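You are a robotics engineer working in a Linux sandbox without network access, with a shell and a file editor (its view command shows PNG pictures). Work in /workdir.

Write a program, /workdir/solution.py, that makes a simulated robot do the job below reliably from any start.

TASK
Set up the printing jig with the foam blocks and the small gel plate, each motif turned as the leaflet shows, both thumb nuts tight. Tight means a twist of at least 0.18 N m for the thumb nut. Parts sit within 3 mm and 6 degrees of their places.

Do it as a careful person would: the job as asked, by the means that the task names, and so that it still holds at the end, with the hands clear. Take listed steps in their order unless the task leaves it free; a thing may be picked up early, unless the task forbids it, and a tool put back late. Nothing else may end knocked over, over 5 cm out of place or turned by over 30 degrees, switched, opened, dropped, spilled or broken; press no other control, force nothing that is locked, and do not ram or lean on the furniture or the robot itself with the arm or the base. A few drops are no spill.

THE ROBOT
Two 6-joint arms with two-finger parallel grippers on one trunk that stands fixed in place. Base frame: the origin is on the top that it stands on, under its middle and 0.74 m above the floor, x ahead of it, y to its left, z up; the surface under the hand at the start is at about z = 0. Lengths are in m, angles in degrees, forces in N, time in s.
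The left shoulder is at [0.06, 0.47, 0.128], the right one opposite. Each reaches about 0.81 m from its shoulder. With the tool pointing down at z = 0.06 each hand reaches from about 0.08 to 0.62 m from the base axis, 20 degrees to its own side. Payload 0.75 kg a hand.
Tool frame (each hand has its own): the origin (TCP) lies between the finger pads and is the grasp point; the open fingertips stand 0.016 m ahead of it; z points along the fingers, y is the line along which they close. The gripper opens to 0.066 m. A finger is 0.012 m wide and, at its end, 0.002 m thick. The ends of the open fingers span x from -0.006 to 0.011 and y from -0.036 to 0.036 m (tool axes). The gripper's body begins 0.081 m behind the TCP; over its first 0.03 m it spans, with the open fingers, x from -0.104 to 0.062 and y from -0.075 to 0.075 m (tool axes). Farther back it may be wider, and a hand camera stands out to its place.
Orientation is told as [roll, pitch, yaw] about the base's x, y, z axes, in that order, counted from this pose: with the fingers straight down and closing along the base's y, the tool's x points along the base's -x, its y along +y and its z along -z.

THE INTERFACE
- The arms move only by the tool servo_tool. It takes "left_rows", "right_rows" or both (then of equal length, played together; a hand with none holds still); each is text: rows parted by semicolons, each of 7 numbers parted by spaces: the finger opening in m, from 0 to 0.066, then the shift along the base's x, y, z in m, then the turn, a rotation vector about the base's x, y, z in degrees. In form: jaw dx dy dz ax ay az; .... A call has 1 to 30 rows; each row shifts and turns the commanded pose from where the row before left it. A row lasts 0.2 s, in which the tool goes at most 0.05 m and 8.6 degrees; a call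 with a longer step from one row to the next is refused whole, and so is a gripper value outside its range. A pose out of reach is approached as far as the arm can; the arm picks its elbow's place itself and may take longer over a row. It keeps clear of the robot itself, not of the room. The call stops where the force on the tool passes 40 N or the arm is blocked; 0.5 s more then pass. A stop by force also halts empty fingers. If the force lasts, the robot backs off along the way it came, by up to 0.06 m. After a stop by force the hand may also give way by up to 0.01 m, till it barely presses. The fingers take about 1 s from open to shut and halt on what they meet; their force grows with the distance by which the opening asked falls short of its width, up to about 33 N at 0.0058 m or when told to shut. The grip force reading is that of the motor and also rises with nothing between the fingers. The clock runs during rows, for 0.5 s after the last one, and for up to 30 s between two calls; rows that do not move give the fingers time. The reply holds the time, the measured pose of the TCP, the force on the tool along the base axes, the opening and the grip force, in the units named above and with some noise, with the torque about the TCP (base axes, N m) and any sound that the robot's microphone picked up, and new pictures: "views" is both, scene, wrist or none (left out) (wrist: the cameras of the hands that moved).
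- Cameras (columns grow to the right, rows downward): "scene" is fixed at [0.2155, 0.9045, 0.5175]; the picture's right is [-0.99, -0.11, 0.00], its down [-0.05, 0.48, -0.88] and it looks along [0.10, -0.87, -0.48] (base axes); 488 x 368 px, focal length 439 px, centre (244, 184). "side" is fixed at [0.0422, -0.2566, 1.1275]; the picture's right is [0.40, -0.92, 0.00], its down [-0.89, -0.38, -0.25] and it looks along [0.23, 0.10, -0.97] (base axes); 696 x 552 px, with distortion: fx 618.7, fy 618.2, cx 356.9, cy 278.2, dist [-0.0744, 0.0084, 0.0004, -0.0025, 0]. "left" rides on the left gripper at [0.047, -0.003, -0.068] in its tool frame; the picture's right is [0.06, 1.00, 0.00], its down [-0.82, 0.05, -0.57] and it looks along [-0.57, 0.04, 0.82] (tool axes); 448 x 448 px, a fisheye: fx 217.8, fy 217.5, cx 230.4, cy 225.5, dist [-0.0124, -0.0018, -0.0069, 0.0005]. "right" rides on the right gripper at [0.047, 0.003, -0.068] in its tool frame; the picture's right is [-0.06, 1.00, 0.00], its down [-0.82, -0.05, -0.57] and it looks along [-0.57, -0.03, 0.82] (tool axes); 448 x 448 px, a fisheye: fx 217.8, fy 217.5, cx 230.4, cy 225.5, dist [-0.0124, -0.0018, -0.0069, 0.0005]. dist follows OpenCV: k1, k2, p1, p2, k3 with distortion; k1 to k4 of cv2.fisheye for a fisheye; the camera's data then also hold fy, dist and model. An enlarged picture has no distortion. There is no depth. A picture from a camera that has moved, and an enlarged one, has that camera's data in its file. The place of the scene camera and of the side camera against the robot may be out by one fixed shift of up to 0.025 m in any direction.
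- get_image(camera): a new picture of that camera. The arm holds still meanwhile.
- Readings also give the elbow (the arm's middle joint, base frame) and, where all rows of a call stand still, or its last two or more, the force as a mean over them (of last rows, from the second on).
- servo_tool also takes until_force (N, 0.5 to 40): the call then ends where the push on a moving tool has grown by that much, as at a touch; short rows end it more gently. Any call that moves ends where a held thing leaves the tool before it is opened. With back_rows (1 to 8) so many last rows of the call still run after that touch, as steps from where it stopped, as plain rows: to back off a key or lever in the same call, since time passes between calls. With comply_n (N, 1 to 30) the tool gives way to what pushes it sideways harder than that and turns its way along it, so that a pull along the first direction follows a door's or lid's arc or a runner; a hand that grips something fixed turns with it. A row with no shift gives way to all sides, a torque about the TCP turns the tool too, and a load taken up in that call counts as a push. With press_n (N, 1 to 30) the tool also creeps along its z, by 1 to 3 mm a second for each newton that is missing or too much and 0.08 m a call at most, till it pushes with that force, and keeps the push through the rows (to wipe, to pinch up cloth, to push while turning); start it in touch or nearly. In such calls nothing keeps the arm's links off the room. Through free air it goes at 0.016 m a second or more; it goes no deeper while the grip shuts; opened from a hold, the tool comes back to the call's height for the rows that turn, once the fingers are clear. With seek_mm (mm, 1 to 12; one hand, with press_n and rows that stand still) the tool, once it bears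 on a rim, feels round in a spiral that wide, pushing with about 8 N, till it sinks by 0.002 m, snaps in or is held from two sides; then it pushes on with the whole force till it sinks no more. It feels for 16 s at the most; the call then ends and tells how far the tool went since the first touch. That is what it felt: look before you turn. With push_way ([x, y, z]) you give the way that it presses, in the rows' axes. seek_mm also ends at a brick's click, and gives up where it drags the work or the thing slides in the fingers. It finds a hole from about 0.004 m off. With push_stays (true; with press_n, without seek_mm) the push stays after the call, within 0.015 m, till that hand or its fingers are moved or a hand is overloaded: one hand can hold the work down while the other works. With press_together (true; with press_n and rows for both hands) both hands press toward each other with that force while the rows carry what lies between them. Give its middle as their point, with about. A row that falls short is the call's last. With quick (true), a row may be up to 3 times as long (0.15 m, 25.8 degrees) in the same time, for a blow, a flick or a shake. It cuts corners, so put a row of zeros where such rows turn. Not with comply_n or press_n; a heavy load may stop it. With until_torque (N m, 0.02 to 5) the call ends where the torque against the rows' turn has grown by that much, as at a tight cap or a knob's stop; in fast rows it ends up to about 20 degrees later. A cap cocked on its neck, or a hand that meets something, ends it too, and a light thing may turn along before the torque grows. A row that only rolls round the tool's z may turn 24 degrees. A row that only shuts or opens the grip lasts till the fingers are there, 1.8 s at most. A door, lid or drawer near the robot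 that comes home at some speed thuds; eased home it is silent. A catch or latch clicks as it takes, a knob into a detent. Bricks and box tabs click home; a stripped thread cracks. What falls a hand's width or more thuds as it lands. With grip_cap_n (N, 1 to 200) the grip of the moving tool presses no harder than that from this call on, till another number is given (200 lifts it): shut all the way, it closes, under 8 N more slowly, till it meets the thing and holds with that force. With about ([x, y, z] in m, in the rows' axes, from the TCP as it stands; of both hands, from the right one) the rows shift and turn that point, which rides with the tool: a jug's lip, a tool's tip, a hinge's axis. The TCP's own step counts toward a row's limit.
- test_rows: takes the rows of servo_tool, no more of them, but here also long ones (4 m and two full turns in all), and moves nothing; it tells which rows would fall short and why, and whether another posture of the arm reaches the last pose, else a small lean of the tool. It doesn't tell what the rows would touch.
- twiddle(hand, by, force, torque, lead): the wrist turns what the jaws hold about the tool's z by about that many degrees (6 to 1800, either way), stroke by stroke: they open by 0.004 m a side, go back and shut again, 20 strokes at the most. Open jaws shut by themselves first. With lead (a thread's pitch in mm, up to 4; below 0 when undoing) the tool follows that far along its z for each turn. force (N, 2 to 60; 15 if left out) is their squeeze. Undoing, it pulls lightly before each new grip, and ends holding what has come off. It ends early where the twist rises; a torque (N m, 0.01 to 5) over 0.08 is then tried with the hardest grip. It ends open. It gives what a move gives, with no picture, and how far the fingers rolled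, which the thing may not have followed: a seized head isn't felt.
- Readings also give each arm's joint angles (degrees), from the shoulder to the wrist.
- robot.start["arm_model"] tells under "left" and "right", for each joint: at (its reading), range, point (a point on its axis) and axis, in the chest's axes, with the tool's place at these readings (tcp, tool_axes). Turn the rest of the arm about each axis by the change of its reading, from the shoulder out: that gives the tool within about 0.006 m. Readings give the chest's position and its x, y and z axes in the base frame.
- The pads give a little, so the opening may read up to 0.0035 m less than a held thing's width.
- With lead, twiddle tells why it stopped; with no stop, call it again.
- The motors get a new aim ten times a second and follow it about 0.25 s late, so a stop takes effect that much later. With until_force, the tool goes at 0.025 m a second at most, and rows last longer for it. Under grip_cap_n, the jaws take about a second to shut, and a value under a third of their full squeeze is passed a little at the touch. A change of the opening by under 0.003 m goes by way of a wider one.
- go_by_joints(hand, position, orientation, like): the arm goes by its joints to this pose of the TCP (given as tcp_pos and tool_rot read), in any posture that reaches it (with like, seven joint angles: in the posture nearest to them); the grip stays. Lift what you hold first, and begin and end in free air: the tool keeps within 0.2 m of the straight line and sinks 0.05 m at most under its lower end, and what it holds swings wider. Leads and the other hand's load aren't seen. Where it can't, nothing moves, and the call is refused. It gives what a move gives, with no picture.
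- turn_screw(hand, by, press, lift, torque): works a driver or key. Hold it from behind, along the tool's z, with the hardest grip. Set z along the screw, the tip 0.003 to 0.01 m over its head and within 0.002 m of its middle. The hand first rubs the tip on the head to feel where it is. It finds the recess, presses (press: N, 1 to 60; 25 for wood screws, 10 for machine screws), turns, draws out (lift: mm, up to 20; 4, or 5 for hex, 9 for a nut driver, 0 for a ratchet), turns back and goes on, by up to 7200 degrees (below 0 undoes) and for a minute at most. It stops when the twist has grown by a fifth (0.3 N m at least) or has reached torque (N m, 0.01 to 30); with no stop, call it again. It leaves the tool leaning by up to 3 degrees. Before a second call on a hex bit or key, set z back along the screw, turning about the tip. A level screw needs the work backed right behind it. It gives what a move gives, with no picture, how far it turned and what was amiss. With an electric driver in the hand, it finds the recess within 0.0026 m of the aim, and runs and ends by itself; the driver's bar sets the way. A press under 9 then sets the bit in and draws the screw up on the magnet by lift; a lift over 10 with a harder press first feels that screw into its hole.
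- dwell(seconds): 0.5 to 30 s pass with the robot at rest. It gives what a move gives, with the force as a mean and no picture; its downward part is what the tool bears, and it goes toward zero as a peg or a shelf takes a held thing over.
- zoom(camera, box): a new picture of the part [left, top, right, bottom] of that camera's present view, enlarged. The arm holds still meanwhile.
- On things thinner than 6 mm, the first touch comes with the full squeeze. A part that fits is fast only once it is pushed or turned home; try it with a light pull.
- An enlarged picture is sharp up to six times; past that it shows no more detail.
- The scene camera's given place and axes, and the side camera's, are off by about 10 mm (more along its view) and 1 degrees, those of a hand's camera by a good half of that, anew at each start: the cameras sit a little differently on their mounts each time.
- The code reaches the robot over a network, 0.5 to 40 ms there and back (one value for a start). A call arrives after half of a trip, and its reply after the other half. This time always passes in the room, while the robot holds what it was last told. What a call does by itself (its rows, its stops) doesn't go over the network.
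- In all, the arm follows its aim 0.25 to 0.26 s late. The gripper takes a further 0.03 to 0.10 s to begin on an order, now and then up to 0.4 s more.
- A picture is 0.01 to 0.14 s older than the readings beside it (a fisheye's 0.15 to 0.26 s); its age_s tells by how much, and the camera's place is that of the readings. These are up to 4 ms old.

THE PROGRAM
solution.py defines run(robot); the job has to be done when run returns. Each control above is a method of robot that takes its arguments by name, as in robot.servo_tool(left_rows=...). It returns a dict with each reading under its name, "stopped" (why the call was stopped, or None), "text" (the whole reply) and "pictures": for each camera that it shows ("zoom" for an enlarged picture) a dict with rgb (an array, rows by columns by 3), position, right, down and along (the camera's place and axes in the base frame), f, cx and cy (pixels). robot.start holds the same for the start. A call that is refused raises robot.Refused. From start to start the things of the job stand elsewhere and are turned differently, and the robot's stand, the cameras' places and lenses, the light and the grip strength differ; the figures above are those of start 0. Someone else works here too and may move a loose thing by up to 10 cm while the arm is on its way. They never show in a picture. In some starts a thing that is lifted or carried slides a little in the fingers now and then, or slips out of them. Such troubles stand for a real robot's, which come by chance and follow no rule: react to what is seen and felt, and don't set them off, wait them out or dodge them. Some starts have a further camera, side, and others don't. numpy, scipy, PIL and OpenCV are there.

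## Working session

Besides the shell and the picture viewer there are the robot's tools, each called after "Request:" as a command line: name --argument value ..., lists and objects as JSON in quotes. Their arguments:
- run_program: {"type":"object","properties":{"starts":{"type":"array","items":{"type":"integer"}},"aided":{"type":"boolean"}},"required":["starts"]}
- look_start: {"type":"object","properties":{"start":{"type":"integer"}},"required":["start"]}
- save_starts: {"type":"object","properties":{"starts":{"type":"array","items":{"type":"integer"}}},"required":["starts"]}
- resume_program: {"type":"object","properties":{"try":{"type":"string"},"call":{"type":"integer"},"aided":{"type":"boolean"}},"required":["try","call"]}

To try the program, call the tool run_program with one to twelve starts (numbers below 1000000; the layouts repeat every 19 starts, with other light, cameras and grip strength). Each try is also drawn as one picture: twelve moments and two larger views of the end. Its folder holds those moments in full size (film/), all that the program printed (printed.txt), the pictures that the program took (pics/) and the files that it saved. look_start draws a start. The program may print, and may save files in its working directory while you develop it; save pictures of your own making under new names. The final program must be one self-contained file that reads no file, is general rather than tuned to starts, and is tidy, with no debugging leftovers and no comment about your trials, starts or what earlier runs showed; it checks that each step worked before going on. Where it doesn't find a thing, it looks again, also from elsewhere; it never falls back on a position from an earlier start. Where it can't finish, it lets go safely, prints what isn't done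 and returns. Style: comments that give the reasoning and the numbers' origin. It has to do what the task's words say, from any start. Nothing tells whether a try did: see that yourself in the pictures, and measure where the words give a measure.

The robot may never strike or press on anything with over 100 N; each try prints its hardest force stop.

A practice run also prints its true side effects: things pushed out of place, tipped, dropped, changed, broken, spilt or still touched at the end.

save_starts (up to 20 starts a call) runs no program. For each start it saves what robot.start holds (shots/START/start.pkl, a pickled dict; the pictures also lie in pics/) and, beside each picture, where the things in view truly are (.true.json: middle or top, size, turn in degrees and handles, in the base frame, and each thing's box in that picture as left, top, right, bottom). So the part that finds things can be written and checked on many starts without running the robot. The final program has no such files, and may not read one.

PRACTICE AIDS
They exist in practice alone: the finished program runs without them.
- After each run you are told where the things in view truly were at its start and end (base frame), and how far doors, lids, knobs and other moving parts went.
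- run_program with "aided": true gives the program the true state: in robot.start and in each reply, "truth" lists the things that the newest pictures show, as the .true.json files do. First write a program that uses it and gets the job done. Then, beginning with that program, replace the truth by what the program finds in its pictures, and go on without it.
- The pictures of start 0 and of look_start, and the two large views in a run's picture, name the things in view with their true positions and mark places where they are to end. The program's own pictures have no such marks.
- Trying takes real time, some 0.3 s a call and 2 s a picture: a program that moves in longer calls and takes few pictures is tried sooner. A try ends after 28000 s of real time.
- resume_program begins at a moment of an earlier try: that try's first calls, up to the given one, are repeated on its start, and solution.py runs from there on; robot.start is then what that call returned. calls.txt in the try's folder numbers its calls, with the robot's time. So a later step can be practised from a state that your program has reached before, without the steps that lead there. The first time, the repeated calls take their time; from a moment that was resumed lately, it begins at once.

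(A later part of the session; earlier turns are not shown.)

```bash
cd /workdir && cat src/55_calib.py src/60_scene.py src/65_plan.py
```

```text
# ---------------------------------------------------------------- calibration
# The joints' readings are off by a degree or so each, which puts the fingers some degrees and millimetres
# from where they are read. Pictures of the jig from several sides tell those errors.

# Roll, lean and tilt of the tool (degrees) and its distance from the jig: they move every joint of the wrist.
CALIBRATION_VIEWS = ((0, 0, 0, 0.20), (75, 15, 0, 0.16), (150, -5, 10, 0.17), (20, -20, 25, 0.14),
                     (-70, -15, 0, 0.16), (-150, 10, 10, 0.17), (-20, 20, 0, 0.15))


def solve_errors(arms, mounts, sightings, jig):
    """Set the arms' errors from sightings (arm, joint angles, the jig's pose in the camera's frame).

    Returns the jig's pose and each sighting's misfit in mm."""
    def unpack(x):
        errors = {arm: (y[:6] * DEG, twist(np.r_[y[6:9] * DEG, y[9:] * MM]) @ mounts[arm])
                  for arm, y in zip(arms, x[4:].reshape(-1, 12))}
        return flat(jig[0, 3] + x[0] * MM, jig[1, 3] + x[1] * MM, JIG_Z + x[2] * MM, yaw_of(jig) + x[3] * DEG), errors

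    def misfits(x):
        place, errors = unpack(x)
        rows = [untwist(inv(place) @ tool_at(arm.hand, q + errors[arm][0]) @ errors[arm][1] @ seen)
                for arm, q, seen in sightings]
        return np.array(rows) * np.repeat([3 / DEG, 1 / MM], 3)  # a degree counts as 3 mm

    likely = np.r_[50, 50, 0.3, 20, np.tile([0.7, 0.7, 0.7, 2, 2, 2] + [0.3] * 3 + [1.0] * 3, len(arms))]
    x = least_squares(lambda x: np.r_[misfits(x).ravel(), 0.5 * x / likely], np.zeros(len(likely)),
                      loss='soft_l1', f_scale=1.0).x
    place, errors = unpack(x)
    for arm in arms:
        arm.offsets, arm.mount = errors[arm]
    log('calibration', x, misfits(x))  #DBG
    return place, np.linalg.norm(misfits(x), axis=1)


# ---------------------------------------------------------------- the scene

TIP = np.array([3.5, 0, 16]) * MM  # the middle of the fingers' ends, in the tool frame


def finger_points():
    """Points over the lower part of a finger. It is 2 mm thick at its end and flares outward by 24 degrees."""
    return np.array([(x, y, 16 - up) for up in (0, 4, 8, 14, 22, 32, 45)
                     for x in np.linspace(-2 - 0.37 * up, 9.5 + 0.2 * up, 4) for y in (0.1 * up, 2.2 + 0.44 * up)]) * MM


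FINGER_POINTS = finger_points()
# The fingers' carriages, the camera, the gripper's body and the wrist, each with 6 mm to spare.
HAND_POINTS = np.vstack([grid(np.array(box) * MM + (-6 * MM, 6 * MM), 30 * MM) for box in (
    ((-26, 25), (-60, 60), (-75, -41)), ((30, 72), (-22, 22), (-90, -60)),
    ((-104, 62), (-75, 75), (-111, -81)), ((-40, 40), (-40, 40), (-240, -130)))])


def around(T, reach):
    return T[0, 3] - reach, T[0, 3] + reach, T[1, 3] - reach, T[1, 3] + reach


class Scene:
    """What is known of where things are."""

    def __init__(self):
        self.parts = make_parts()
        self.jig = self.parts['jig']
        self.fitted = []  # the parts that sit in the jig
        self.set_board((0.42, 0.0))

    def set_board(self, middle):
        self.board, self.fixed = np.array(middle), fixtures(middle)

    def others(self, *but):
        return self.fixed + [(p.shape, p.T) for p in self.parts.values() if p.T is not None and p not in but]

    def ground(self, P):
        return BOARD_Z * (np.abs(P[..., :2] - self.board) < (0.27, 0.46)).all(-1)

    def grounds(self, part, near):
        """The heights at which a part may lie about there: on the board, or on the jig and what sits in it."""
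        if part is self.jig or np.linalg.norm(near - self.jig.T[:2, 3]) > 0.2:
            return (BOARD_Z,)
        return BOARD_Z, JIG_Z - 6 * MM, JIG_Z + 10 * MM

    def room_beside(self, P, *but):
        """How far, up to 25 mm, the points stay from everything on the table."""
        least = 25 * MM
        for shape, T in self.others(*but):
            local = apply(inv(T), P)
            near = ((local > shape.low - 25 * MM) & (local < shape.high + 25 * MM)).all(1)
            if near.any():
                least = min(least, shape.distance(local[near]).min())
        return least

    def room(self, P, *but):
        return min((P[:, 2] - self.ground(P)).min(), self.room_beside(P, *but))

    def arm_room(self, arm, T, opening, *but):
        """The room that an arm has at a tool pose. Near its shoulder, its upper arm leans back toward the wall."""
        q = joints_at(arm.hand, T)
        upper_end = SHOULDER[arm.hand] + rz(q[0]) @ ry(q[1]) @ (0, 0, UPPER_ARM[2])
        points = [apply(T, np.vstack(both_fingers(FINGER_POINTS, opening) + [HAND_POINTS])), upper_end - (0, 0.055, 0)]
        return self.room(np.vstack(points), *but)

    def put(self, part, T):
        """Note a part's pose; what sits in the jig goes along with it."""
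        if part is self.jig and part.T is not None:
            for other in self.fitted:
                other.T = other.T if other.T is None else T @ inv(part.T) @ other.T
        part.T = T

    def lock(self):
        """From now on the fitted parts count as parts of the jig, and so help to find it."""
        jig = self.jig
        for part in self.fitted:
            if part.T is not None:
                jig.shape, part.T = jig.shape.joined(part.shape, np.array(SEATS[part.name]) * MM), None
            if part.name == 'frame':  # it covers the jig, which is from then on recognised by it
                jig.colour, jig.marks, jig.period, jig.outline = part.colour, part.marks, part.period, part.outline
                jig.postures = [shift(z=-PLATE)]

    def locate(self, view, part, doubt=spread(4, 3, 3, 3)):
        """Find a part where it was, or as far off as somebody may have moved it. Tells whether it is found."""
        others = self.others(part)
        found = part.refine(view, part.T, doubt, others)
        fits = [found] if found.share > part.good and found.seen > min(part.least, 60) else []
        if not fits or found.share < part.good + 0.08 or part.name in NUTS:
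            say('  doubt', part.name, found.seen, found.share)  #DBG
            fits += part.search(view, around(part.T, 0.13), others, self.grounds(part, part.T[:2, 3]))
        found = max(fits, key=lambda f: f.merit, default=None)
        log('locate', part.name, part.T, found and (found.T, found.seen, found.share))  #DBG
        if found:
            self.put(part, found.T)
        return found is not None

    def review(self, view, part):
        """See what lies close to a part now; it may have been moved there from up to 0.1 m away."""
        for other in self.parts.values():
            near = part.size + other.size + 0.02
            if other not in [part, self.jig] + self.fitted and (
                    other.T is None or np.linalg.norm((other.T - part.T)[:2, 3]) < near + 0.11):
                for found in other.search(view, around(part.T, near), self.others(other), count=1):
                    if found.share > other.good + 0.1:
                        say('review found', other.name, found.T[:3, 3] / MM, found.share, other.T is not None and other.T[:3, 3] / MM)  #DBG
                        other.T = found.T


# ---------------------------------------------------------------- choosing grasps

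class Handling:
    """How a part is gripped: across its width at a point of its top (mm), with the fingers' ends one of depths below
    it, the hand turned by one of turns (at 0 the fingers close along the part's y) and pitched by one of pitches."""

    def __init__(self, width, depths, turns, point=(0, 0, 0), force=18, pitches=range(-30, 31, 10), pitch_cost=0.12):
        self.width, self.depths, self.turns, self.point = width * MM, depths, turns, np.array(point) * MM
        self.force, self.pitches, self.pitch_cost = force, pitches, pitch_cost


# A seated block stands 10 mm out of its pocket. Beside a neighbour it is held by its top 5 mm and let drop that far.
HANDLING = {name: Handling(40, (13, 8.5, 5), (0, 90, 180, 270)) for name in BLOCKS}
HANDLING['bar'] = Handling(16, (13, 5.5), (90, 270))
HANDLING['gel'] = Handling(56, (16, 10.5), (90, 270), (0, 0, 8.5))
HANDLING['frame'] = Handling(14, (14,), (0, 180), (0, 70, 18), 33, range(-40, 41, 10))
# A pitched hand swings the wrist round as it turns a nut, and so allows only short strokes.
HANDLING['nut'] = HANDLING['other nut'] = Handling(25, (8,), range(0, 360, 30), (0, 0, 0), 33, range(-20, 21, 5), 3)
TUMBLED = Handling(25, (4,), (), (0, 0, -5))  # a nut that doesn't stand is held by the middle of its knob

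HOVER = 32 * MM  # how far over a grasp the hand stops to look


def raised(T, height):
    return shift(z=height) @ T


class Grasp:
    """The tool's pose G in a part's frame. The hand may pitch about the line along which the fingers close."""

    def __init__(self, scene, arm, part, handling, turn, pitch, depth):
        self.scene, self.arm, self.part, self.width, self.force = scene, arm, part, handling.width, handling.force
        R = rz(turn * DEG) @ DOWN @ ry(pitch * DEG)
        self.G = pose(R, handling.point - R @ (TIP - depth * MM * UP))
        self.cost = handling.pitch_cost * abs(pitch) + 0.5 * (handling.depths[0] - depth)
        self.label = (arm.hand, turn, pitch, depth)  #DBG

    def carried(self):
        """The part's pose while it is held."""
        return self.arm.tool @ inv(self.G)

    def room(self, T, opening):
        return self.scene.arm_room(self.arm, T @ self.G, opening, self.part)

    def strain(self, T):
        """The cost of working at this pose of the part, which grows as the arm stretches; inf if out of reach."""
        tool = T @ self.G
        if not (self.arm.reaches(tool) and self.arm.reaches(raised(tool, HOVER + 5 * MM))):
            return np.inf
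        q = joints_at(self.arm.hand, raised(tool, HOVER)) / DEG
        return 0.012 * max(0, 58 - q[2]) ** 2 + 0.3 * max(0, abs(q[5]) - 155) + 0.3 * max(0, q[4] - 116)

    def taking(self, T):
        """The cost of gripping the part at T, and the opening to come with."""
        cost = self.cost + self.strain(T)
        for gap in (7, 4.5, 2.5) if cost < np.inf else ():
            opening = min(self.width + 2 * gap * MM, OPEN)
            room = min(self.room(raised(T, h), opening) for h in (0, 10 * MM, HOVER))
            if room > 1.5 * MM:
                return cost + (7 - gap) + max(0, 4 - room / MM), opening
        return np.inf, None

    def drop(self, T, most=7.5 * MM):
        """How far over T the part must be let go for the hand to have room; inf if that is more than most."""
        return next((h for h in np.arange(0, most + 1e-6, 0.75 * MM)
                     if self.room(raised(T, h), self.width + 4 * MM) > 0.2 * MM), np.inf)

    def leaving(self, T, way=()):
        """The cost of leaving the part at T, to which it comes by these poses."""
        cost = max(self.strain(step) for step in (T, *way))
        return cost + self.drop(T) / MM if cost < np.inf else cost

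    def stroke(self, T):
        """The turns, 4 degrees apart, of the longest clockwise stroke that this grasp allows on a nut at T."""
        turns = np.arange(0, -720, -6)
        free = [self.strain(P) < np.inf and self.room(P, self.width + 12 * MM) > 2 * MM
                for P in (T @ pose(rz(a * DEG)) for a in turns[:60])]
        best = run = []
        for turn, ok in zip(turns, free * 2):  # the wrist's stops always leave a gap
            run = run + [turn] if ok else []
            best = max(best, run, key=len)
        return [pose(rz(a * DEG)) for a in range(best[0], best[-1] - 1, -4)] if best else []


def all_grasps(scene, arms, part, turns=None):
    handling = HANDLING[part.name]
    return [Grasp(scene, arm, part, handling, turn, pitch, depth) for arm in arms for turn in turns or handling.turns
            for pitch in handling.pitches for depth in handling.depths]


def free_spots(scene, part, near):
    """Level poses with room all round, where both arms reach; those closest to near come first."""
    points = part.shape.points()
    lowest = points[points[:, 2] < part.shape.low[2] + MM]
    places = ground_grid((0.1, 0.5, -0.3, 0.3), 0, 0.02)[..., :2].reshape(-1, 2)
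    for x, y in sorted(places, key=lambda xy: np.linalg.norm(xy - near)):
        for yaw in np.arange(0, part.period or 1, 45 * DEG):
            ground = scene.ground(apply(flat(x, y, 0, yaw), lowest * 1.2 + np.sign(lowest) * 8 * MM))
            T = flat(x, y, ground[0] - part.shape.low[2], yaw)
            # Not across the board's edge; and a nut may roll a little.
            if ground.min() == ground.max() and scene.room_beside(apply(T, lowest), part) > (18 if part.period else 24) * MM:
                yield T


def spins(part, T):
    """The poses in which the part looks as it does at T."""
    return [T @ pose(rz(turn)) for turn in np.arange(0, 2 * np.pi - 0.01, part.period or 30 * DEG)]


def plan_righting(scene, arms, part):
    """For a nut that has tumbled: the grasp, and the pose to leave it in, as upright as the hand can pitch it.

    The hand's body lets it pitch by about 40 degrees each way, so a nut on its top takes two rounds."""
    level = np.arctan2(part.T[2, 1], part.T[2, 0]) / DEG  # the turn at which the fingers close level
    grasps = [(abs(pitch), turn, Grasp(scene, arm, part, TUMBLED, turn, pitch, 4))
              for arm in arms for turn in level + np.arange(0, 360, 30) for pitch in range(-180, 180, 5)
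              if abs(part.T[2, :3] @ rz(turn * DEG)[:, 1]) < 0.15]
    grasps = [(pitch + 0.5 * g.taking(part.T)[0], turn, g) for pitch, turn, g in grasps if (part.T @ g.G)[2, 2] < -0.7]
    cost, turn, grasp = min(grasps, key=lambda e: e[0])
    spots = list(islice(free_spots(scene, part, (0.3, -0.25)), 12)) if cost < np.inf else []
    for tilt in sorted(range(-180, 180, 5), key=abs):
        lying = shift(z=part.shape.low[2]) @ resting(part.shape, ry(tilt * DEG) @ rz(-turn * DEG))
        poses = [T @ lying for spot in spots for T in spins(part, spot)] if (lying @ grasp.G)[2, 2] < -0.7 else []
        for T in sorted(poses, key=grasp.strain):
            if grasp.strain(T) < 10 and grasp.drop(T, 0) == 0:
                say('plan righting', grasp.label, tilt_of(part.T) / DEG, tilt, T[:3, 3] / MM)  #DBG
                return grasp, T, False
    raise Setback(f'no grasp stands the {part.name} up')


def plan(scene, arms, part, goal, way):
    """The grasp, the pose to bring the part to, and whether that is the goal or a spot to grip it anew at."""
    if part.name in NUTS and tilt_of(part.T) > 22 * DEG:
        return plan_righting(scene, arms, part)
    taking = {g: g.taking(part.T)[0] for g in all_grasps(scene, arms, part)}
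    endings = [(g.leaving(T, [goal @ step @ inv(goal) @ T for step in way]), g, T)
               for g in taking for T in spins(part, goal)]
    cost, grasp, T = min(((taking[g] + cost, g, T) for cost, g, T in endings), key=lambda e: e[0])
    if cost < np.inf:
        say('plan', part.name, grasp.label, cost)  #DBG
        return grasp, T, True
    firsts = sorted((g for g in taking if taking[g] < np.inf), key=taking.get)[:12]
    seconds = {g: cost for cost, g, _ in sorted(endings, key=lambda e: -e[0]) if cost < np.inf}
    options = []
    for spot in free_spots(scene, part, goal[:2, 3]) if firsts and seconds else ():
        first, T = min(((g, T) for g in firsts for T in spins(part, spot)), key=lambda e: taking[e[0]] + e[0].strain(e[1]))
        second = min(seconds, key=lambda g: seconds[g] + g.cost + g.strain(T))
        cost = taking[first] + first.leaving(T) + second.taking(T)[0] + seconds[second]
        if cost < np.inf:
            options.append((cost, first, T))
            if len(options) == 30:
                break
    if not options:
        raise Setback(f'no grasp brings the {part.name} to its place')
    cost, grasp, T = min(options, key=lambda e: e[0])
    say('plan relay', part.name, grasp.label, cost, T[:3, 3] / MM)  #DBG
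    return grasp, T, False
```

```bash
cd /workdir && cat src/70_moves.py
```

```text
# ---------------------------------------------------------------- looking, carrying, gripping

PARK = {'left': pose(DOWN, (0.28, 0.47, 0.2)), 'right': pose(DOWN, (0.28, -0.47, 0.2))}
# Points that each arm surveys; the first four of each cover the work area, and the later ones serve a second search.
SURVEY = {'left': ((0.42, 0.06), (0.44, 0.35), (0.22, 0.36), (0.18, 0.08), (0.33, 0.2), (0.35, 0.52), (0.35, -0.08)),
          'right': ((0.43, -0.17), (0.44, -0.45), (0.24, -0.46), (0.18, -0.2), (0.35, -0.32), (0.12, -0.05))}


class Worker:
    """The two arms at the table. One works at a time, while the other waits out of the way."""

    def __init__(self, robot):
        self.robot, self.scene = robot, Scene()
        self.arms = [Arm(robot, hand) for hand in ('left', 'right')]
        self.busy = list(self.arms)
        self.held = None  # the Grasp in which the working hand holds a part

    def use(self, arm):
        for other in self.busy:
            if other is not arm:
                self.travel(other, PARK[other.hand], OPEN)
        self.busy = [arm] if arm else []

    def room_at(self, arm, T, jaw=None):
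        """The room that the arm and its load have at a tool pose."""
        if not self.held:
            return self.scene.arm_room(arm, T, OPEN if jaw is None else max(jaw, arm.width))
        part = self.held.part
        load = apply(T @ inv(self.held.G), part.hull)
        # A part may have been moved unseen, so loads keep over the height of the parts anyway.
        return min(self.scene.arm_room(arm, T, arm.width, part), self.scene.room(load, part), load[:, 2].min() - JIG_Z)

    def routes(self, arm, start, goal):
        """Stops for ways up, across and down, the lowest first: what slips out should not fall far."""
        shoulder = SHOULDER[arm.hand]
        middle = unit(sum(unit((T[:3, 3] - shoulder) * (1, 1, 0)) for T in (start, goal)))
        heights = min(start[2, 3], goal[2, 3]) + np.array([0, 15, 30, 45, 60, 80, 110, 150]) * MM
        # Far out or close in, the arm may have no room to turn the hand; it then does so at a middling reach.
        for reach in (None, 0.42, 0.33):
            for height in heights:
                A, B = (raised(T, max(0, height - T[2, 3])) for T in (start, goal))
                via = reach and np.r_[(shoulder + reach * middle)[:2], max(A[2, 3], B[2, 3])]
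                yield [A, B] if reach is None else [A, pose(A[:3, :3], via), pose(B[:3, :3], via), B]

    def travel(self, arm, goal, jaw=None):
        start, best = arm.tool, (-np.inf, None)
        for stops in self.routes(arm, start, goal):
            ways = [arm.way(A, B) for A, B in zip([start] + stops, stops + [goal])]
            if None not in ways:
                room = min(self.room_at(arm, T, jaw) for T in stops[:1] + sum(ways[1:-1], []))
                best = max(best, (room, stops), key=lambda b: b[0])
                if room > 10 * MM:
                    break
        if best[0] < min(3 * MM, self.room_at(arm, start, jaw) - MM):
            raise Setback(f'the {arm.hand} arm has no clear way to {np.round(goal[:3, 3], 3)}')
        arm.go(*best[1], goal, jaw=jaw, pace=(30 if self.held else 42) * MM)

    def look_at(self, arm, point, distance, roll=0, lean=0, tilt=0):
        for T in arm.vantages(np.array(point), distance, roll, lean, tilt):
            if self.room_at(arm, T) > 15 * MM:
                self.use(arm)
                self.travel(arm, T, OPEN)
                return arm.look()
        raise Setback(f'the {arm.hand} camera cannot get over {np.round(point, 2)}')

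    def calibrate(self):
        """Measure each camera's place, its white and its arm's joint errors; this also finds the jig.

        Returns the pictures of the jig and those of the table."""
        jig, sightings, shots = self.scene.jig, [], ([], [])
        for arm in self.arms:
            picture = self.robot.start['pictures'][arm.hand]
            arm.white = board_colour(arm.view(picture))
            if arm.find_mount(picture) < 0.7:  # something dark was behind the fingers
                self.look_at(arm, (0.35, 0.2 * np.sign(SHOULDER[arm.hand][1]), 0), 0.2)
                arm.find_mount(arm.picture)
        mounts = {arm: arm.mount for arm in self.arms}
        for arm in self.arms:
            good = 0
            for roll, lean, tilt, distance in CALIBRATION_VIEWS * 2:
                aim = (0.3, -0.04, JIG_Z) if jig.T is None else jig.T[:3, 3]
                try:
                    view = self.look_at(arm, aim, distance, roll, lean, tilt)
                except Setback:
                    continue
                shots[roll == 0].append((arm, arm.q, view))
                found = jig.search(view, WORK_AREA, [], doubt=spread(4, 4, 12, 8))
                if found:
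                    sightings.append((arm, arm.q, inv(view.eye) @ found[0].T))
                    jig.T, misfits = solve_errors(self.arms, mounts, sightings, found[0].T)
                    good = sum(s[0] is arm and misfit < 3 for s, misfit in zip(sightings, misfits))
                if good == len(CALIBRATION_VIEWS):
                    break
            if good < 4:
                raise Setback('the jig is not to be found')
            say('calibrated', arm.hand, len(misfits), misfits.max(), arm.offsets / DEG, jig.T[:3, 3] / MM, yaw_of(jig.T) / DEG)  #DBG
            for x, y in SURVEY[arm.hand][:4]:
                view = self.look_at(arm, (x, y, 0.02), 0.21)
                shots[1].append((arm, arm.q, view))
        for arm, q, view in shots[0] + shots[1]:
            view.eye = tool_at(arm.hand, q + arm.offsets) @ arm.mount
        return [[view for _, _, view in group] for group in shots]

    def spot(self, views, part, grounds=(BOARD_Z,)):
        """Take the clearest sighting of a part in these pictures. Tells whether there is one."""
        others = self.scene.others(part)
        found = [(f.share - np.linalg.norm(f.T[:3, 3] - view.eye[:3, 3]), f) for view in views
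                 for f in part.search(view, WORK_AREA, others, grounds, count=2 if part.period else 5)]
        if found:
            self.scene.put(part, max(found, key=lambda f: f[0])[1].T)
        say('spot', part.name, len(found), found and (part.T[:3, 3] / MM, round(yaw_of(part.T) / DEG), round(tilt_of(part.T) / DEG), round(max(found, key=lambda f: f[0])[1].share, 2)))  #DBG
        return bool(found)

    def survey(self):
        of_jig, of_table = self.calibrate()
        self.scene.set_board(find_board(of_jig + of_table))
        say('board', self.scene.board / MM)  #DBG
        # Coloured parts come first, so that their dark motifs and shadows aren't taken for the dark parts.
        for name in ('frame', *BLOCKS, 'gel', 'bar', *NUTS):
            self.spot(of_table, self.scene.parts[name])

    def seek(self, part, near):
        """Search for a part: from three sides about where it was last, then over the whole table, twice."""
        nearest = min(self.arms, key=lambda arm: np.linalg.norm(SHOULDER[arm.hand][:2] - near) - 0.15 * (arm in self.busy))
        places = sorted(((arm, xy) for arm in self.arms for xy in SURVEY[arm.hand]),
                        key=lambda p: (p[0] is not nearest, np.linalg.norm(p[1] - near)))
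        looks = [(nearest, near, roll) for roll in (0, 90, -90)] + [(*p, roll) for roll in (0, 110) for p in places]
        for arm, xy, roll in looks:
            try:
                view = self.look_at(arm, (*xy, 0.02), max(0.14, 1.4 * part.size), roll)
            except Setback:
                continue
            if self.spot([view], part, self.scene.grounds(part, np.array(xy))):
                return
        raise Setback(f'the {part.name} is not to be found')

    def pick(self, part, goal, way):
        """Grip a part so that it can be brought to its goal, or nearer. Returns the rest of the plan."""
        scene = self.scene
        for _ in range(6):
            if part.T is None:
                self.seek(part, goal[:2, 3])
            grasp, target, final = plan(scene, self.arms, part, goal, way)
            arm, before = grasp.arm, part.T
            self.use(arm)
            self.travel(arm, raised(part.T @ grasp.G, HOVER), OPEN)
            view = arm.look()
            if not scene.locate(view, part):
                self.seek(part, before[:2, 3])
                continue
            part.T = part.turned_like(part.T, before)
            if part.name in NUTS and tilt_of(part.T) < 12 * DEG:  # it stands level; the picture tells that less well
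                part.T = flat(*part.T[:3, 3], yaw_of(part.T))
            scene.review(view, part)
            opening, moved = grasp.taking(part.T)[1], untwist(inv(before) @ part.T)
            say('seen', part.name, moved[:3] / DEG, moved[3:] / MM, 'tilt', tilt_of(part.T) / DEG, 'z', part.T[2, 3] / MM, opening)  #DBG
            if opening and np.linalg.norm(moved[3:]) < 15 * MM and np.linalg.norm(moved[:3]) < 20 * DEG:
                self.close_on(grasp, opening)
                # The fingers square and centre the part; only along their faces it stays as it lay.
                grasp.G = grasp.G @ twist(untwist(inv(part.T @ grasp.G) @ arm.tool) * (0, 1, 0, 1, 0, 1))
                self.held = grasp
                return target, final
        raise Setback(f'the {part.name} does not stay where it is seen')

    def close_on(self, grasp, opening):
        """Come down from over a part and shut the fingers on it."""
        arm, T = grasp.arm, grasp.part.T @ grasp.G
        arm.go(raised(T, 18 * MM), jaw=opening, pace=10 * MM, rest=2)
        arm.go(T, pace=6 * MM, free=False)
        if arm.tool[2, 3] - T[2, 3] < 4.5 * MM:  # else a finger has landed on something
            arm.settle(T, 1.2 * MM, TIP)
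            arm.grip(0, grip_cap_n=grasp.force)
        say('grip', untwist(inv(T) @ arm.tool)[3:] / MM, 'width', arm.width / MM)  #DBG
        if not -4.5 * MM < arm.width - grasp.width < 2 * MM:
            self.let_go(arm, opening)
            raise Setback(f'the fingers did not close on the {grasp.part.name}')

    def let_go(self, arm, opening):
        """Open the fingers where the hand stands, and draw it up."""
        if self.held:
            self.held.part.T, self.held = self.held.carried(), None
        arm.follow([arm.tool], free=False, rest=0)  # so that no push is left in the arm when the fingers part
        arm.grip(min(opening, OPEN))
        self.lift(arm, HOVER)

    def lift(self, arm, height, jaw=None):
        """Go straight up, as far toward that height as the arm reaches."""
        ends = (raised(arm.tool, h) for h in np.linspace(height, 0, 5))
        arm.go(next(T for T in ends if arm.way(arm.tool, T)), jaw=jaw, pace=12 * MM)

    def check_hold(self, view):
        """See how the part sits in the fingers. It can tilt only about the line along which they close."""
        grasp, part = self.held, self.held.part
        if grasp.arm.width < grasp.width - 6 * MM:
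            raise Setback(f'the {part.name} slipped out of the fingers')
        doubt = spread(1, 2, 2.5, 2.5)
        doubt[:2] += (1 if part.name in NUTS else 5) * DEG * np.abs(grasp.G[:2, 1])
        found = part.refine(view, grasp.carried(), doubt, (), 8)
        slid = untwist(inv(grasp.carried()) @ found.T)  #DBG
        say('hold', part.name, found.seen, found.share, slid[:3] / DEG, slid[3:] / MM, 'tip in part', apply(inv(found.T) @ grasp.arm.tool, TIP) / MM, 'w', grasp.arm.width / MM)  #DBG
        log('hold', part.name, grasp.carried(), (found.T, found.seen, found.share))  #DBG
        part.T, grasp.G = found.T, inv(found.T) @ grasp.arm.tool

    def set_down(self, spot):
        grasp, arm = self.held, self.held.arm
        self.travel(arm, raised(spot, 20 * MM) @ grasp.G)
        self.check_hold(arm.look())
        arm.go(raised(spot, min(grasp.drop(spot), 8 * MM) - 1.5 * MM) @ grasp.G, pace=6 * MM, free=False)
        self.let_go(arm, grasp.width + 12 * MM)
        grasp.part.T = spot

    def free_hand(self):
        """After a setback: put down what the hand still holds, or find what it has lost."""
        grasp = self.held
        if grasp is None:
            return
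        arm, part = grasp.arm, grasp.part
        arm.grip(0)
        if arm.width < grasp.width - 6 * MM:
            near, part.T, self.held = arm.tool[:2, 3], None, None
            self.seek(part, near)
            return
        spots = (T for spot in free_spots(self.scene, part, arm.tool[:2, 3]) for T in spins(part, spot))
        spot = next((T for T in spots if grasp.leaving(T) < 10), None)
        if spot is None:
            raise Setback(f'there is no room to put the {part.name} down')
        self.set_down(spot)
```

```bash
cd /workdir && cat src/75_fitting.py src/90_main.py; cat build.py res.sh log.sh dev/dbg.py dev/main_res.py; ls dev
```

```text
# ---------------------------------------------------------------- fitting the parts into the jig

# Each part's place in the jig (mm), in the leaflet's order: blocks row by row from the studs, bar, gel, frame, nuts.
SEATS = {'tree': (-18.4, 29.2, 10.5), 'heart': (-58.5, 29.2, 10.5), 'fish': (-18.4, -10.9, 10.5),
         'house': (-58.5, -10.9, 10.5), 'boat': (-18.4, -51, 10.5), 'moon': (-58.5, -51, 10.5),
         'bar': (-86.4, -11, 10.5), 'gel': (58.5, -11, 3.5), 'frame': (0, 0, 8),
         'nut': (80, 72, 24), 'other nut': (-80, 72, 24)}

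# The ways in, as (x, y, z in mm from the seat, lean about x and y in degrees). The pockets leave 0.7 mm of play,
# less than the arm's tremor; so each part comes in with room to spare and is pushed against its neighbours or the
# walls. The arm is soft: a command 3 mm beyond them presses with about 1 N.
WALL_WAY = ((-3, -3, 24), (-3, -3, 6), (-3, 3, 6), (4, 2, 6), (2, 2, -2))
ROW_WAY = ((-3, -3, 24), (-3, -3, 13.5), (-3, 3, 13.5), (-3, 3, 5), (4, 1, 5), (2, 0, -2))
NOOK_WAY = ((-3, -3, 24), (-3, -3, 13.5), (-3, 3, 13.5), (4, 2.5, 13.5), (2, 2, -2))
STUD_WAY = ((0, 0, 18), (0, 0, 11), (0, 0, 1))
WAYS_IN = {'tree': WALL_WAY, 'heart': WALL_WAY, 'fish': WALL_WAY, 'house': NOOK_WAY, 'boat': ROW_WAY, 'moon': NOOK_WAY,
           'bar': ((-4, 0, 24), (-4, 0, 13.5), (4, 0, 13.5), (2, 0, -2)),
           'gel': ((-3, -3, 22, -2, 4), (-3, -3, 9.5, -2, 4), (-3, 4, 9.5, -2, 4), (4, 3, 9.5, -2, 4),
                   (3, 3, 3, -0.5, 1), (2, 2, -2)),
           'frame': ((0, 0, 24), (0, 0, 19), (0, 0, 8), (0, 0, -6)), 'nut': STUD_WAY, 'other nut': STUD_WAY}

# Points of each part's top (mm) at which a finger presses it home and feels how high it lies.
TOUCH_POINTS = {'bar': ((0, -45, 0), (0, 45, 0)), 'gel': ((0, -45, 8.5), (0, 45, 8.5)),
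                'frame': ((-57, 72, 0), (57, 72, 0), (16, -55, 0)), **{name: ((0, 0, 2),) for name in BLOCKS}}

START_OF_THREAD = 6 * MM  # how far over its seat a nut rests on the stud's tip
# Twists on a nut (N m). Seated, it takes 0.0065 more for each degree. TIGHT is the 0.18 asked for, with a margin
# for the reading's noise of 0.04; the fingers begin to slip at about 0.3.
DRAGGING, TIGHT = 0.07, 0.26


def waypoint(x, y, z, about_x=0, about_y=0):
    return pose(rx(about_x * DEG) @ ry(about_y * DEG), np.array([x, y, z]) * MM)


class Job(Worker):
    def seat(self, part):
        return self.scene.jig.T @ shift(*np.array(SEATS[part.name]) * MM)

    def misplacement(self, part, T):
        """The twist from the part's seat to its pose T."""
        return untwist(inv(self.seat(part)) @ part.turned_like(T, self.seat(part)))

    def find_jig(self, arm, view):
        """Take the jig's pose from this picture; if it isn't to be seen there, look from higher up."""
        jig = self.scene.jig
        if self.scene.locate(view, jig, spread(0.7, 1, 2.5, 1.5)):
            return
        for _ in range(2):
            self.lift(arm, 60 * MM)
            if self.scene.locate(arm.look(), jig):
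                raise Setback('the jig had to be found anew')
        self.free_hand()
        self.seek(jig, jig.T[:2, 3])
        raise Setback('the jig was not where it had been')

    def poke(self, *points):
        """Lead the end of the shut fingers down to the first point and on through the others, and up again.

        The points are in the jig's frame and may lie within what is touched. Returns where the end got to."""
        jig, options = self.scene.jig.T, []
        for arm in self.arms:
            for turn in range(0, 360, 90):
                for pitch in (0, -12, 12, -25, 25):
                    R = jig[:3, :3] @ rz(turn * DEG) @ DOWN @ ry(pitch * DEG)
                    poses = [pose(R, p - R @ TIP) for p in apply(jig, points)]
                    poses = [raised(poses[0], 24 * MM)] + poses
                    if all(map(arm.reaches, poses)) and self.scene.arm_room(arm, poses[0], 0) > 0:
                        turning = np.linalg.norm(rotvec(R.T @ arm.tool[:3, :3]))
                        options.append((abs(pitch) + 40 * (arm not in self.busy) + 5 * turning, arm, poses))
        if not options:
            raise Setback('no hand reaches into the jig')
        _, arm, poses = min(options, key=lambda o: o[0])
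        self.use(arm)
        self.travel(arm, poses[0], 0)
        for T in poses[1:]:
            arm.go(T, pace=5 * MM, free=False)
        end = apply(inv(jig) @ arm.tool, TIP)
        say('  poke', np.array(points[-1]) / MM, '->', end / MM)  #DBG
        self.lift(arm, 20 * MM)
        return end

    def press_home(self, part):
        """Press on a part's top. Returns by how much it stays too high."""
        points = (np.array(TOUCH_POINTS[part.name]) + SEATS[part.name]) * MM
        return max(self.poke(p - 6 * MM * UP)[2] - p[2] for p in points)

    def nudge(self, part, side):
        """Push a part to its seat from one side, given as an axis of the jig."""
        half = np.abs(side) @ part.shape.high
        edge = apply(inv(self.scene.jig.T) @ part.turned_like(part.T, self.seat(part)), half * side - 5 * MM * UP)
        end = np.array(SEATS[part.name]) * MM + half * side
        self.poke(edge + 10 * MM * side, np.r_[end[:2], edge[2]])

    def wiggle(self, T, radius):
        """Rub the held part round its pose T in a circle, rocking it about the vertical, so that it finds its way in."""
        circle = [flat(radius * np.cos(a), radius * np.sin(a), 0, 0.4 * DEG * radius / MM * np.sin(2 * a))
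                  for a in np.arange(0, 361, 30) * DEG]
        self.held.arm.follow([T @ step @ self.held.G for step in circle + [np.eye(4)]], free=False)

    def held_height(self):
        return self.misplacement(self.held.part, self.held.carried())[5]

    def lead_in(self, turn):
        """Lead the held part along its way in. Returns how far over its seat the fingers let it get."""
        grasp, arm, part = self.held, self.held.arm, self.held.part
        way = [waypoint(*point) @ turn for point in WAYS_IN[part.name]]
        for _ in range(3):
            self.travel(arm, self.seat(part) @ way[0] @ grasp.G)
            view = arm.look()
            self.check_hold(view)
            self.find_jig(arm, view)
            off = untwist(inv(self.seat(part) @ way[0]) @ part.T)
            if np.linalg.norm(off[3:]) < 4 * MM and np.linalg.norm(off[:3]) < 2.5 * DEG:
                break
        seat = self.seat(part)
        drop = grasp.drop(seat @ turn, 9.5 * MM)
        if drop == np.inf:
            raise Setback(f'the {part.name} sits too deep in the fingers')
        for T in way[1:]:
            arm.go(seat @ raised(T, max(0, drop - 5 * MM - T[2, 3]) if drop else 0) @ grasp.G, pace=4 * MM, free=False)
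            e = untwist(inv(seat) @ grasp.carried() @ inv(turn))  #DBG
            say('  at', T[:3, 3] / MM, '->', e[3:] / MM, e[:3] / DEG, 'drop', drop / MM)  #DBG
        return drop

    def insert(self, turn):
        """Put the held part into its seat, as deep as the fingers let it, and let it go."""
        for _ in range(3):
            deep_enough = self.lead_in(turn) + 3 * MM
            for radius in (1.5 * MM, 2.5 * MM, 3.5 * MM):
                if self.held_height() > deep_enough:
                    say('  wiggle', self.held_height() / MM)  #DBG
                    self.wiggle(raised(self.seat(self.held.part) @ turn, self.held_height() - 6 * MM), radius)
            if self.held_height() < deep_enough:
                break
        self.let_go(self.held.arm, self.held.width + 4 * MM)

    def bed(self, part):
        """Check that a part sits in its place, and help it in if it nearly does. Tells whether it sits."""
        for attempt in range(4):
            arm = self.busy[0]
            if attempt:
                self.lift(arm, 20 * MM, OPEN)
            view = arm.look()
            found = self.scene.locate(view, part)
            if part.name != 'frame':  # which hides the jig
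                self.find_jig(arm, view)
            if not found:
                self.seek(part, part.T[:2, 3])
            off = self.misplacement(part, part.T)
            say('PLACED', part.name, off[3:] / MM, off[:3] / DEG)  #DBG
            aside, high, tilt = np.abs(off[3:5]).max(), off[5], np.linalg.norm(off[:2])
            if max(aside, high) > 16 * MM or abs(off[2]) > 15 * DEG or tilt > 35 * DEG:
                return False
            # A block shows its pose well. The others fill their places, so for them the height tells all.
            if part.name in BLOCKS and aside < 2.5 * MM and high < 2.5 * MM and tilt < 4 * DEG and abs(off[2]) < 4 * DEG:
                return True
            if aside < (2.5 if part.name in BLOCKS else 6) * MM and abs(off[2]) < 4 * DEG and self.press_home(part) < 2 * MM:
                return True
            if part.name == 'frame':  # it hangs on the studs, or lies beside them
                return False
            # Push from the side that stands out or rides up.
            lean = off[3:5] + 20 * MM * np.array([-off[1], off[0]])
            self.nudge(part, np.eye(3)[np.abs(lean).argmax()] * np.sign(lean[np.abs(lean).argmax()]))
        return False

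    def set_on_stud(self):
        """Set the held nut on its stud's tip, with the wrist wound back for a first stroke."""
        grasp, part = self.held, self.held.part
        turns = grasp.stroke(raised(self.seat(part), START_OF_THREAD))
        for _ in range(3 if turns else 0):
            self.lead_in(turns[0])
            self.wiggle(raised(self.seat(part) @ turns[0], MM), 2.5 * MM)
            say('  on stud', self.misplacement(part, grasp.carried())[3:] / MM)  #DBG
            if abs(self.held_height() - START_OF_THREAD) < 2.5 * MM:
                part.T, self.held = grasp.carried(), None
                self.turn_nut(grasp, turns, START_OF_THREAD)
                return
        raise Setback(f'the {part.name} does not find its stud')

    def turn_nut(self, grasp, turns, height):
        """One stroke with the fingers on the nut, which is that far over its seat. Tells whether it got tight."""
        arm, seat = grasp.arm, self.seat(grasp.part)
        # The command keeps 3 mm under the nut, which sinks 1 mm a turn: that light push starts the thread.
        poses = [raised(seat @ T, height - 3 * MM - i * MM / 90) @ grasp.G for i, T in enumerate(turns)]
        i, twists = 0, [0, 0]
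        try:
            while i < len(poses) - 1:
                # The twist is read every 24 degrees, and every 4 once the nut drags.
                before, i = i, min(i + (1 if twists[-1] > DRAGGING else 6), len(poses) - 1)
                arm.follow(poses[i:before:-2][::-1], free=False, rest=0)
                arm.roll_torques.append(arm.roll_torque)
                twists.append(arm.roll_torque - np.median(arm.roll_torques))  # most readings are of friction alone
                (twists[-1] > DRAGGING or i % 42 == 0) and say('  turn', 4 * i, 'M %.3f net %.3f' % (arm.roll_torque, twists[-1]), 'q5', arm.q[5] / DEG, self.misplacement(grasp.part, grasp.carried())[3:] / MM, arm.width / MM)  #DBG
                # The second test is for a weak grip, which slips round the nut before it gives the full twist.
                if np.mean(twists[-2:]) > TIGHT or np.median(([0] * 9 + twists)[-9:]) > 0.8 * TIGHT:
                    return True
            return False
        finally:
            self.let_go(arm, grasp.width + 12 * MM)

    def screw(self, part):
        """Turn a nut on its stud till it is tight. Tells whether it is; if not, it is to be put on anew."""
        strokes = [(g, g.stroke(self.seat(part))) for g in all_grasps(self.scene, self.arms, part, turns=(0,))]
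        grasp, turns = max(strokes, key=lambda s: len(s[1]) - 0.15 * s[0].cost + 5 * (s[0].arm in self.busy))
        say('screw', grasp.label, 4 * len(turns))  #DBG
        arm, height, tight, turned = grasp.arm, self.misplacement(part, part.T)[5], False, 0
        self.use(arm)
        while turns and turned < 12:  # the thread has 6 turns
            part.T = raised(self.seat(part) @ turns[-1 if tight else 0], height)
            self.travel(arm, raised(part.T @ grasp.G, HOVER), OPEN)
            view = arm.look()
            self.find_jig(arm, view)
            if not self.scene.locate(view, part, spread(2, 1, 1.5, 2)):
                self.seek(part, part.T[:2, 3])
            off = self.misplacement(part, part.T)
            say('NUT', off[3:] / MM, off[:2] / DEG, 'expected', height / MM, tight)  #DBG
            height = off[5]
            if np.linalg.norm(off[3:5]) > 6 * MM or (turned > 4 and height > START_OF_THREAD - 1.5 * MM):
                return False  # it fell off, or the thread does not take
            if tight:
                if height < 2.5 * MM:
                    return True
                break
            part.T = raised(self.seat(part) @ turns[0], height)
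            self.close_on(grasp, grasp.width + 12 * MM)
            tight = self.turn_nut(grasp, turns, height)
            turned, height = turned + len(turns) / 90, max(0, height - len(turns) / 90 * MM)
        raise Setback(f'the {part.name} does not come down on the frame')

    def bring(self, part):
        """Pick a part up and take it to its place, or to where it can be gripped for that. Tells which."""
        way = [waypoint(*WAYS_IN[part.name][1])]
        if part.name in NUTS:  # the first stroke must be long enough to start the thread
            way += [flat(0, 0, START_OF_THREAD, a * DEG) for a in (-40, 40)]
        target, final = self.pick(part, self.seat(part), way)
        if not final:
            self.set_down(target)
        elif part.name in NUTS:
            self.set_on_stud()
        else:
            self.insert(inv(self.seat(part)) @ target)
        return final

    def fit_part(self, part):
        scene, reason, astray = self.scene, 'it does not go in', True
        for _ in range(9):
            try:
                self.free_hand()
                if astray or part.T is None or np.abs(self.misplacement(part, part.T)[3:]).max() > 16 * MM:
                    astray = False
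                    if not self.bring(part):
                        continue
                if self.screw(part) if part.name in NUTS else self.bed(part):
                    break
                astray = True
            except Setback as trouble:
                reason = trouble
                say('SETBACK', trouble)  #DBG
        else:
            raise Setback(reason)
        scene.fitted.append(part)
        part.T = flat(*part.T[:2, 3], self.seat(part)[2, 3], yaw_of(part.T))
        if part.name in ('bar', 'gel', 'frame'):
            scene.lock()


def run(robot):
    job = Job(robot)
    job = Job(Counted(robot))  #DBG
    try:
        job.survey()
        for name in SEATS:
            dump(job)  #DBG
            job.fit_part(job.scene.parts[name])
    except (Setback, robot.Refused) as trouble:
        missing = [name for name in SEATS if job.scene.parts[name] not in job.scene.fitted]
        print(f'Not done: {", ".join(missing)}. Stopped at the {missing[0]}: {trouble}.')
    try:
        job.free_hand()
        job.use(None)
    except (Setback, robot.Refused) as trouble:
        print(f'The hands could not be parked: {trouble}.')
    say('END')  #DBG
"""build.py [final | main.py]: joins src/*.py into solution.py"""
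import glob,sys,re
arg=sys.argv[1] if len(sys.argv)>1 else None
files=sorted(glob.glob('/workdir/src/[0-8]*.py'))
files+=[arg] if arg and arg!='final' else sorted(glob.glob('/workdir/src/9*.py'))
text=''.join(open(f).read() for f in files)
if arg=='final':
    text=''.join(l for l in text.splitlines(True) if '#DBG' not in l)
else:
    text+='\n\n'+open('/workdir/dev/dbg.py').read()
compile(text,'solution.py','exec')
open('/workdir/solution.py','w').write(text);print(len(text.splitlines()),'lines')
#!/bin/sh
# res.sh state.pkl [main]
sed "s#@STATE@#/workdir/runs/$1#" ${2:-dev/main_res.py} > dev/_main.py && python3 build.py dev/_main.py
#!/bin/sh
# log.sh run [grep -v pattern]
d=$(ls -d /workdir/runs/$1* | head -1)
grep -v '^ ' $d/say.txt | sed 's/np.float64//g; s/  */ /g' | cut -c1-160 | grep -Ev "${2:-zzzz}"
import pickle, traceback
LOG = []


def log(kind, *items):
    def pack(x):
        if isinstance(x, dict) and 'rgb' in x:
            return dict(x, rgb=cv2.imencode('.png', x['rgb'])[1])
        return x.copy() if isinstance(x, np.ndarray) else x
    with open('log.pkl', 'ab') as f:
        pickle.dump((kind, CLOCK[0], CLOCK[1]) + tuple(pack(x) for x in items), f)


def say(*items):
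    with open('say.txt', 'a') as f, np.printoptions(suppress=True, precision=2, linewidth=200):
        print(f'[{CLOCK[1]} {CLOCK[0]:.0f}s p{CLOCK[2]}]', *[f'{x:.2f}' if isinstance(x, float) else x for x in items], file=f)


CLOCK = [0, 0, 0]


class Counted:
    def __init__(self, robot):
        self.robot, self.start, self.Refused = robot, robot.start, robot.Refused

    def __getattr__(self, name):
        def call(**kw):
            r = getattr(self.robot, name)(**kw)
            CLOCK[0], CLOCK[1], CLOCK[2] = r.get('clock', CLOCK[0]), CLOCK[1] + 1, CLOCK[2] + (name in ('get_image', 'zoom'))
            if r.get('truth'):
                log('truth', r['truth'])
            return r
        return call


def state_of(job):
    keep = ('offsets', 'mount', 'white', 'told_mount', 'command', 'side', 'unsure', 'jaw', 'q', 'width')
    return dict(clock=list(CLOCK), arms=[{k: getattr(a, k) for k in keep} for a in job.arms], board=job.scene.board,
                parts={n: p.T for n, p in job.scene.parts.items()}, fitted=[p.name for p in job.scene.fitted],
                busy=[a.hand for a in job.busy])


def restore(robot, path):
    S = pickle.load(open(path, 'rb'))
    job = Job.__new__(Job)
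    job.robot, job.scene, job.held, job.arms = robot, Scene(), None, []
    for hand, d in zip(('left', 'right'), S['arms']):
        a = Arm.__new__(Arm)
        a.robot, a.hand, a.roll_torques = robot, hand, [0.09] * 3
        a.__dict__.update(d)
        job.arms.append(a)
    job.busy = [a for a in job.arms if a.hand in S['busy']]
    job.scene.set_board(S['board'])
    for n, T in S['parts'].items():
        job.scene.parts[n].T = T
    job.scene.fitted = [job.scene.parts[n] for n in S['fitted']]
    if 'bar' in S['fitted']:
        all_fitted = job.scene.fitted
        job.scene.fitted = [p for p in all_fitted if p.name not in NUTS]
        for p in job.scene.fitted:
            p.T = np.eye(4)
        job.scene.lock()
        job.scene.fitted = all_fitted
    CLOCK[:] = S['clock']
    return job


def dump(job):
    pickle.dump(state_of(job), open(f'state_{len(job.scene.fitted)}_{CLOCK[1]}.pkl', 'wb'))


def run(robot):
    job = restore(Counted(robot), '@STATE@')
    try:
        for name in SEATS:
            if job.scene.parts[name] not in job.scene.fitted:
                job.fit_part(job.scene.parts[name])
                dump(job)
        job.use(None)
        say('END')
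    except Exception:
        say(traceback.format_exc())
        print(traceback.format_exc()[-300:])
LESSON: test ONE start first (crash replies cost 1.3k tokens each). get_image replies have NO readings (use picture's camera pose).
_main.py
base0.py
cal1.pkl
cal1.py
cal2.py
cal3.py
cal4.py
cal5.pkl
cal5.py
cal6.py
col.py
core.py
dbg.py
fing.pkl
fing1.py
fing2.py
fing3.pkl
fing3.py
fr1.py
fr2.py
fr3.py
jigfit.pkl
kin0.py
leaf.png
leaf.py
lib.py
m_bar.py
m_blk.py
m_blk2.py
m_blk3.py
m_fn.py
m_frame.py
m_gel.py
m_gel2.py
m_gel3.py
m_jig.pkl
m_jig.py
m_jig2.py
m_rest.py
m_scene0.jpg
m_scene10.jpg
m_side0.jpg
m_side10.jpg
main1.py
main_meas.py
main_nut.py
main_nut2.py
main_res.py
main_seek.py
main_survey.py
meas_jig.py
mont.py
motif.pkl
param.py
s.png
s1.png
s2.png
sheet.py
show.py
sv.pkl
t1.py
t2.py
t3.pkl
t3.py
t4.py
t5.py
t6.py
t7.py
t8.py
truth.pkl
truth.py
vis0.py
```

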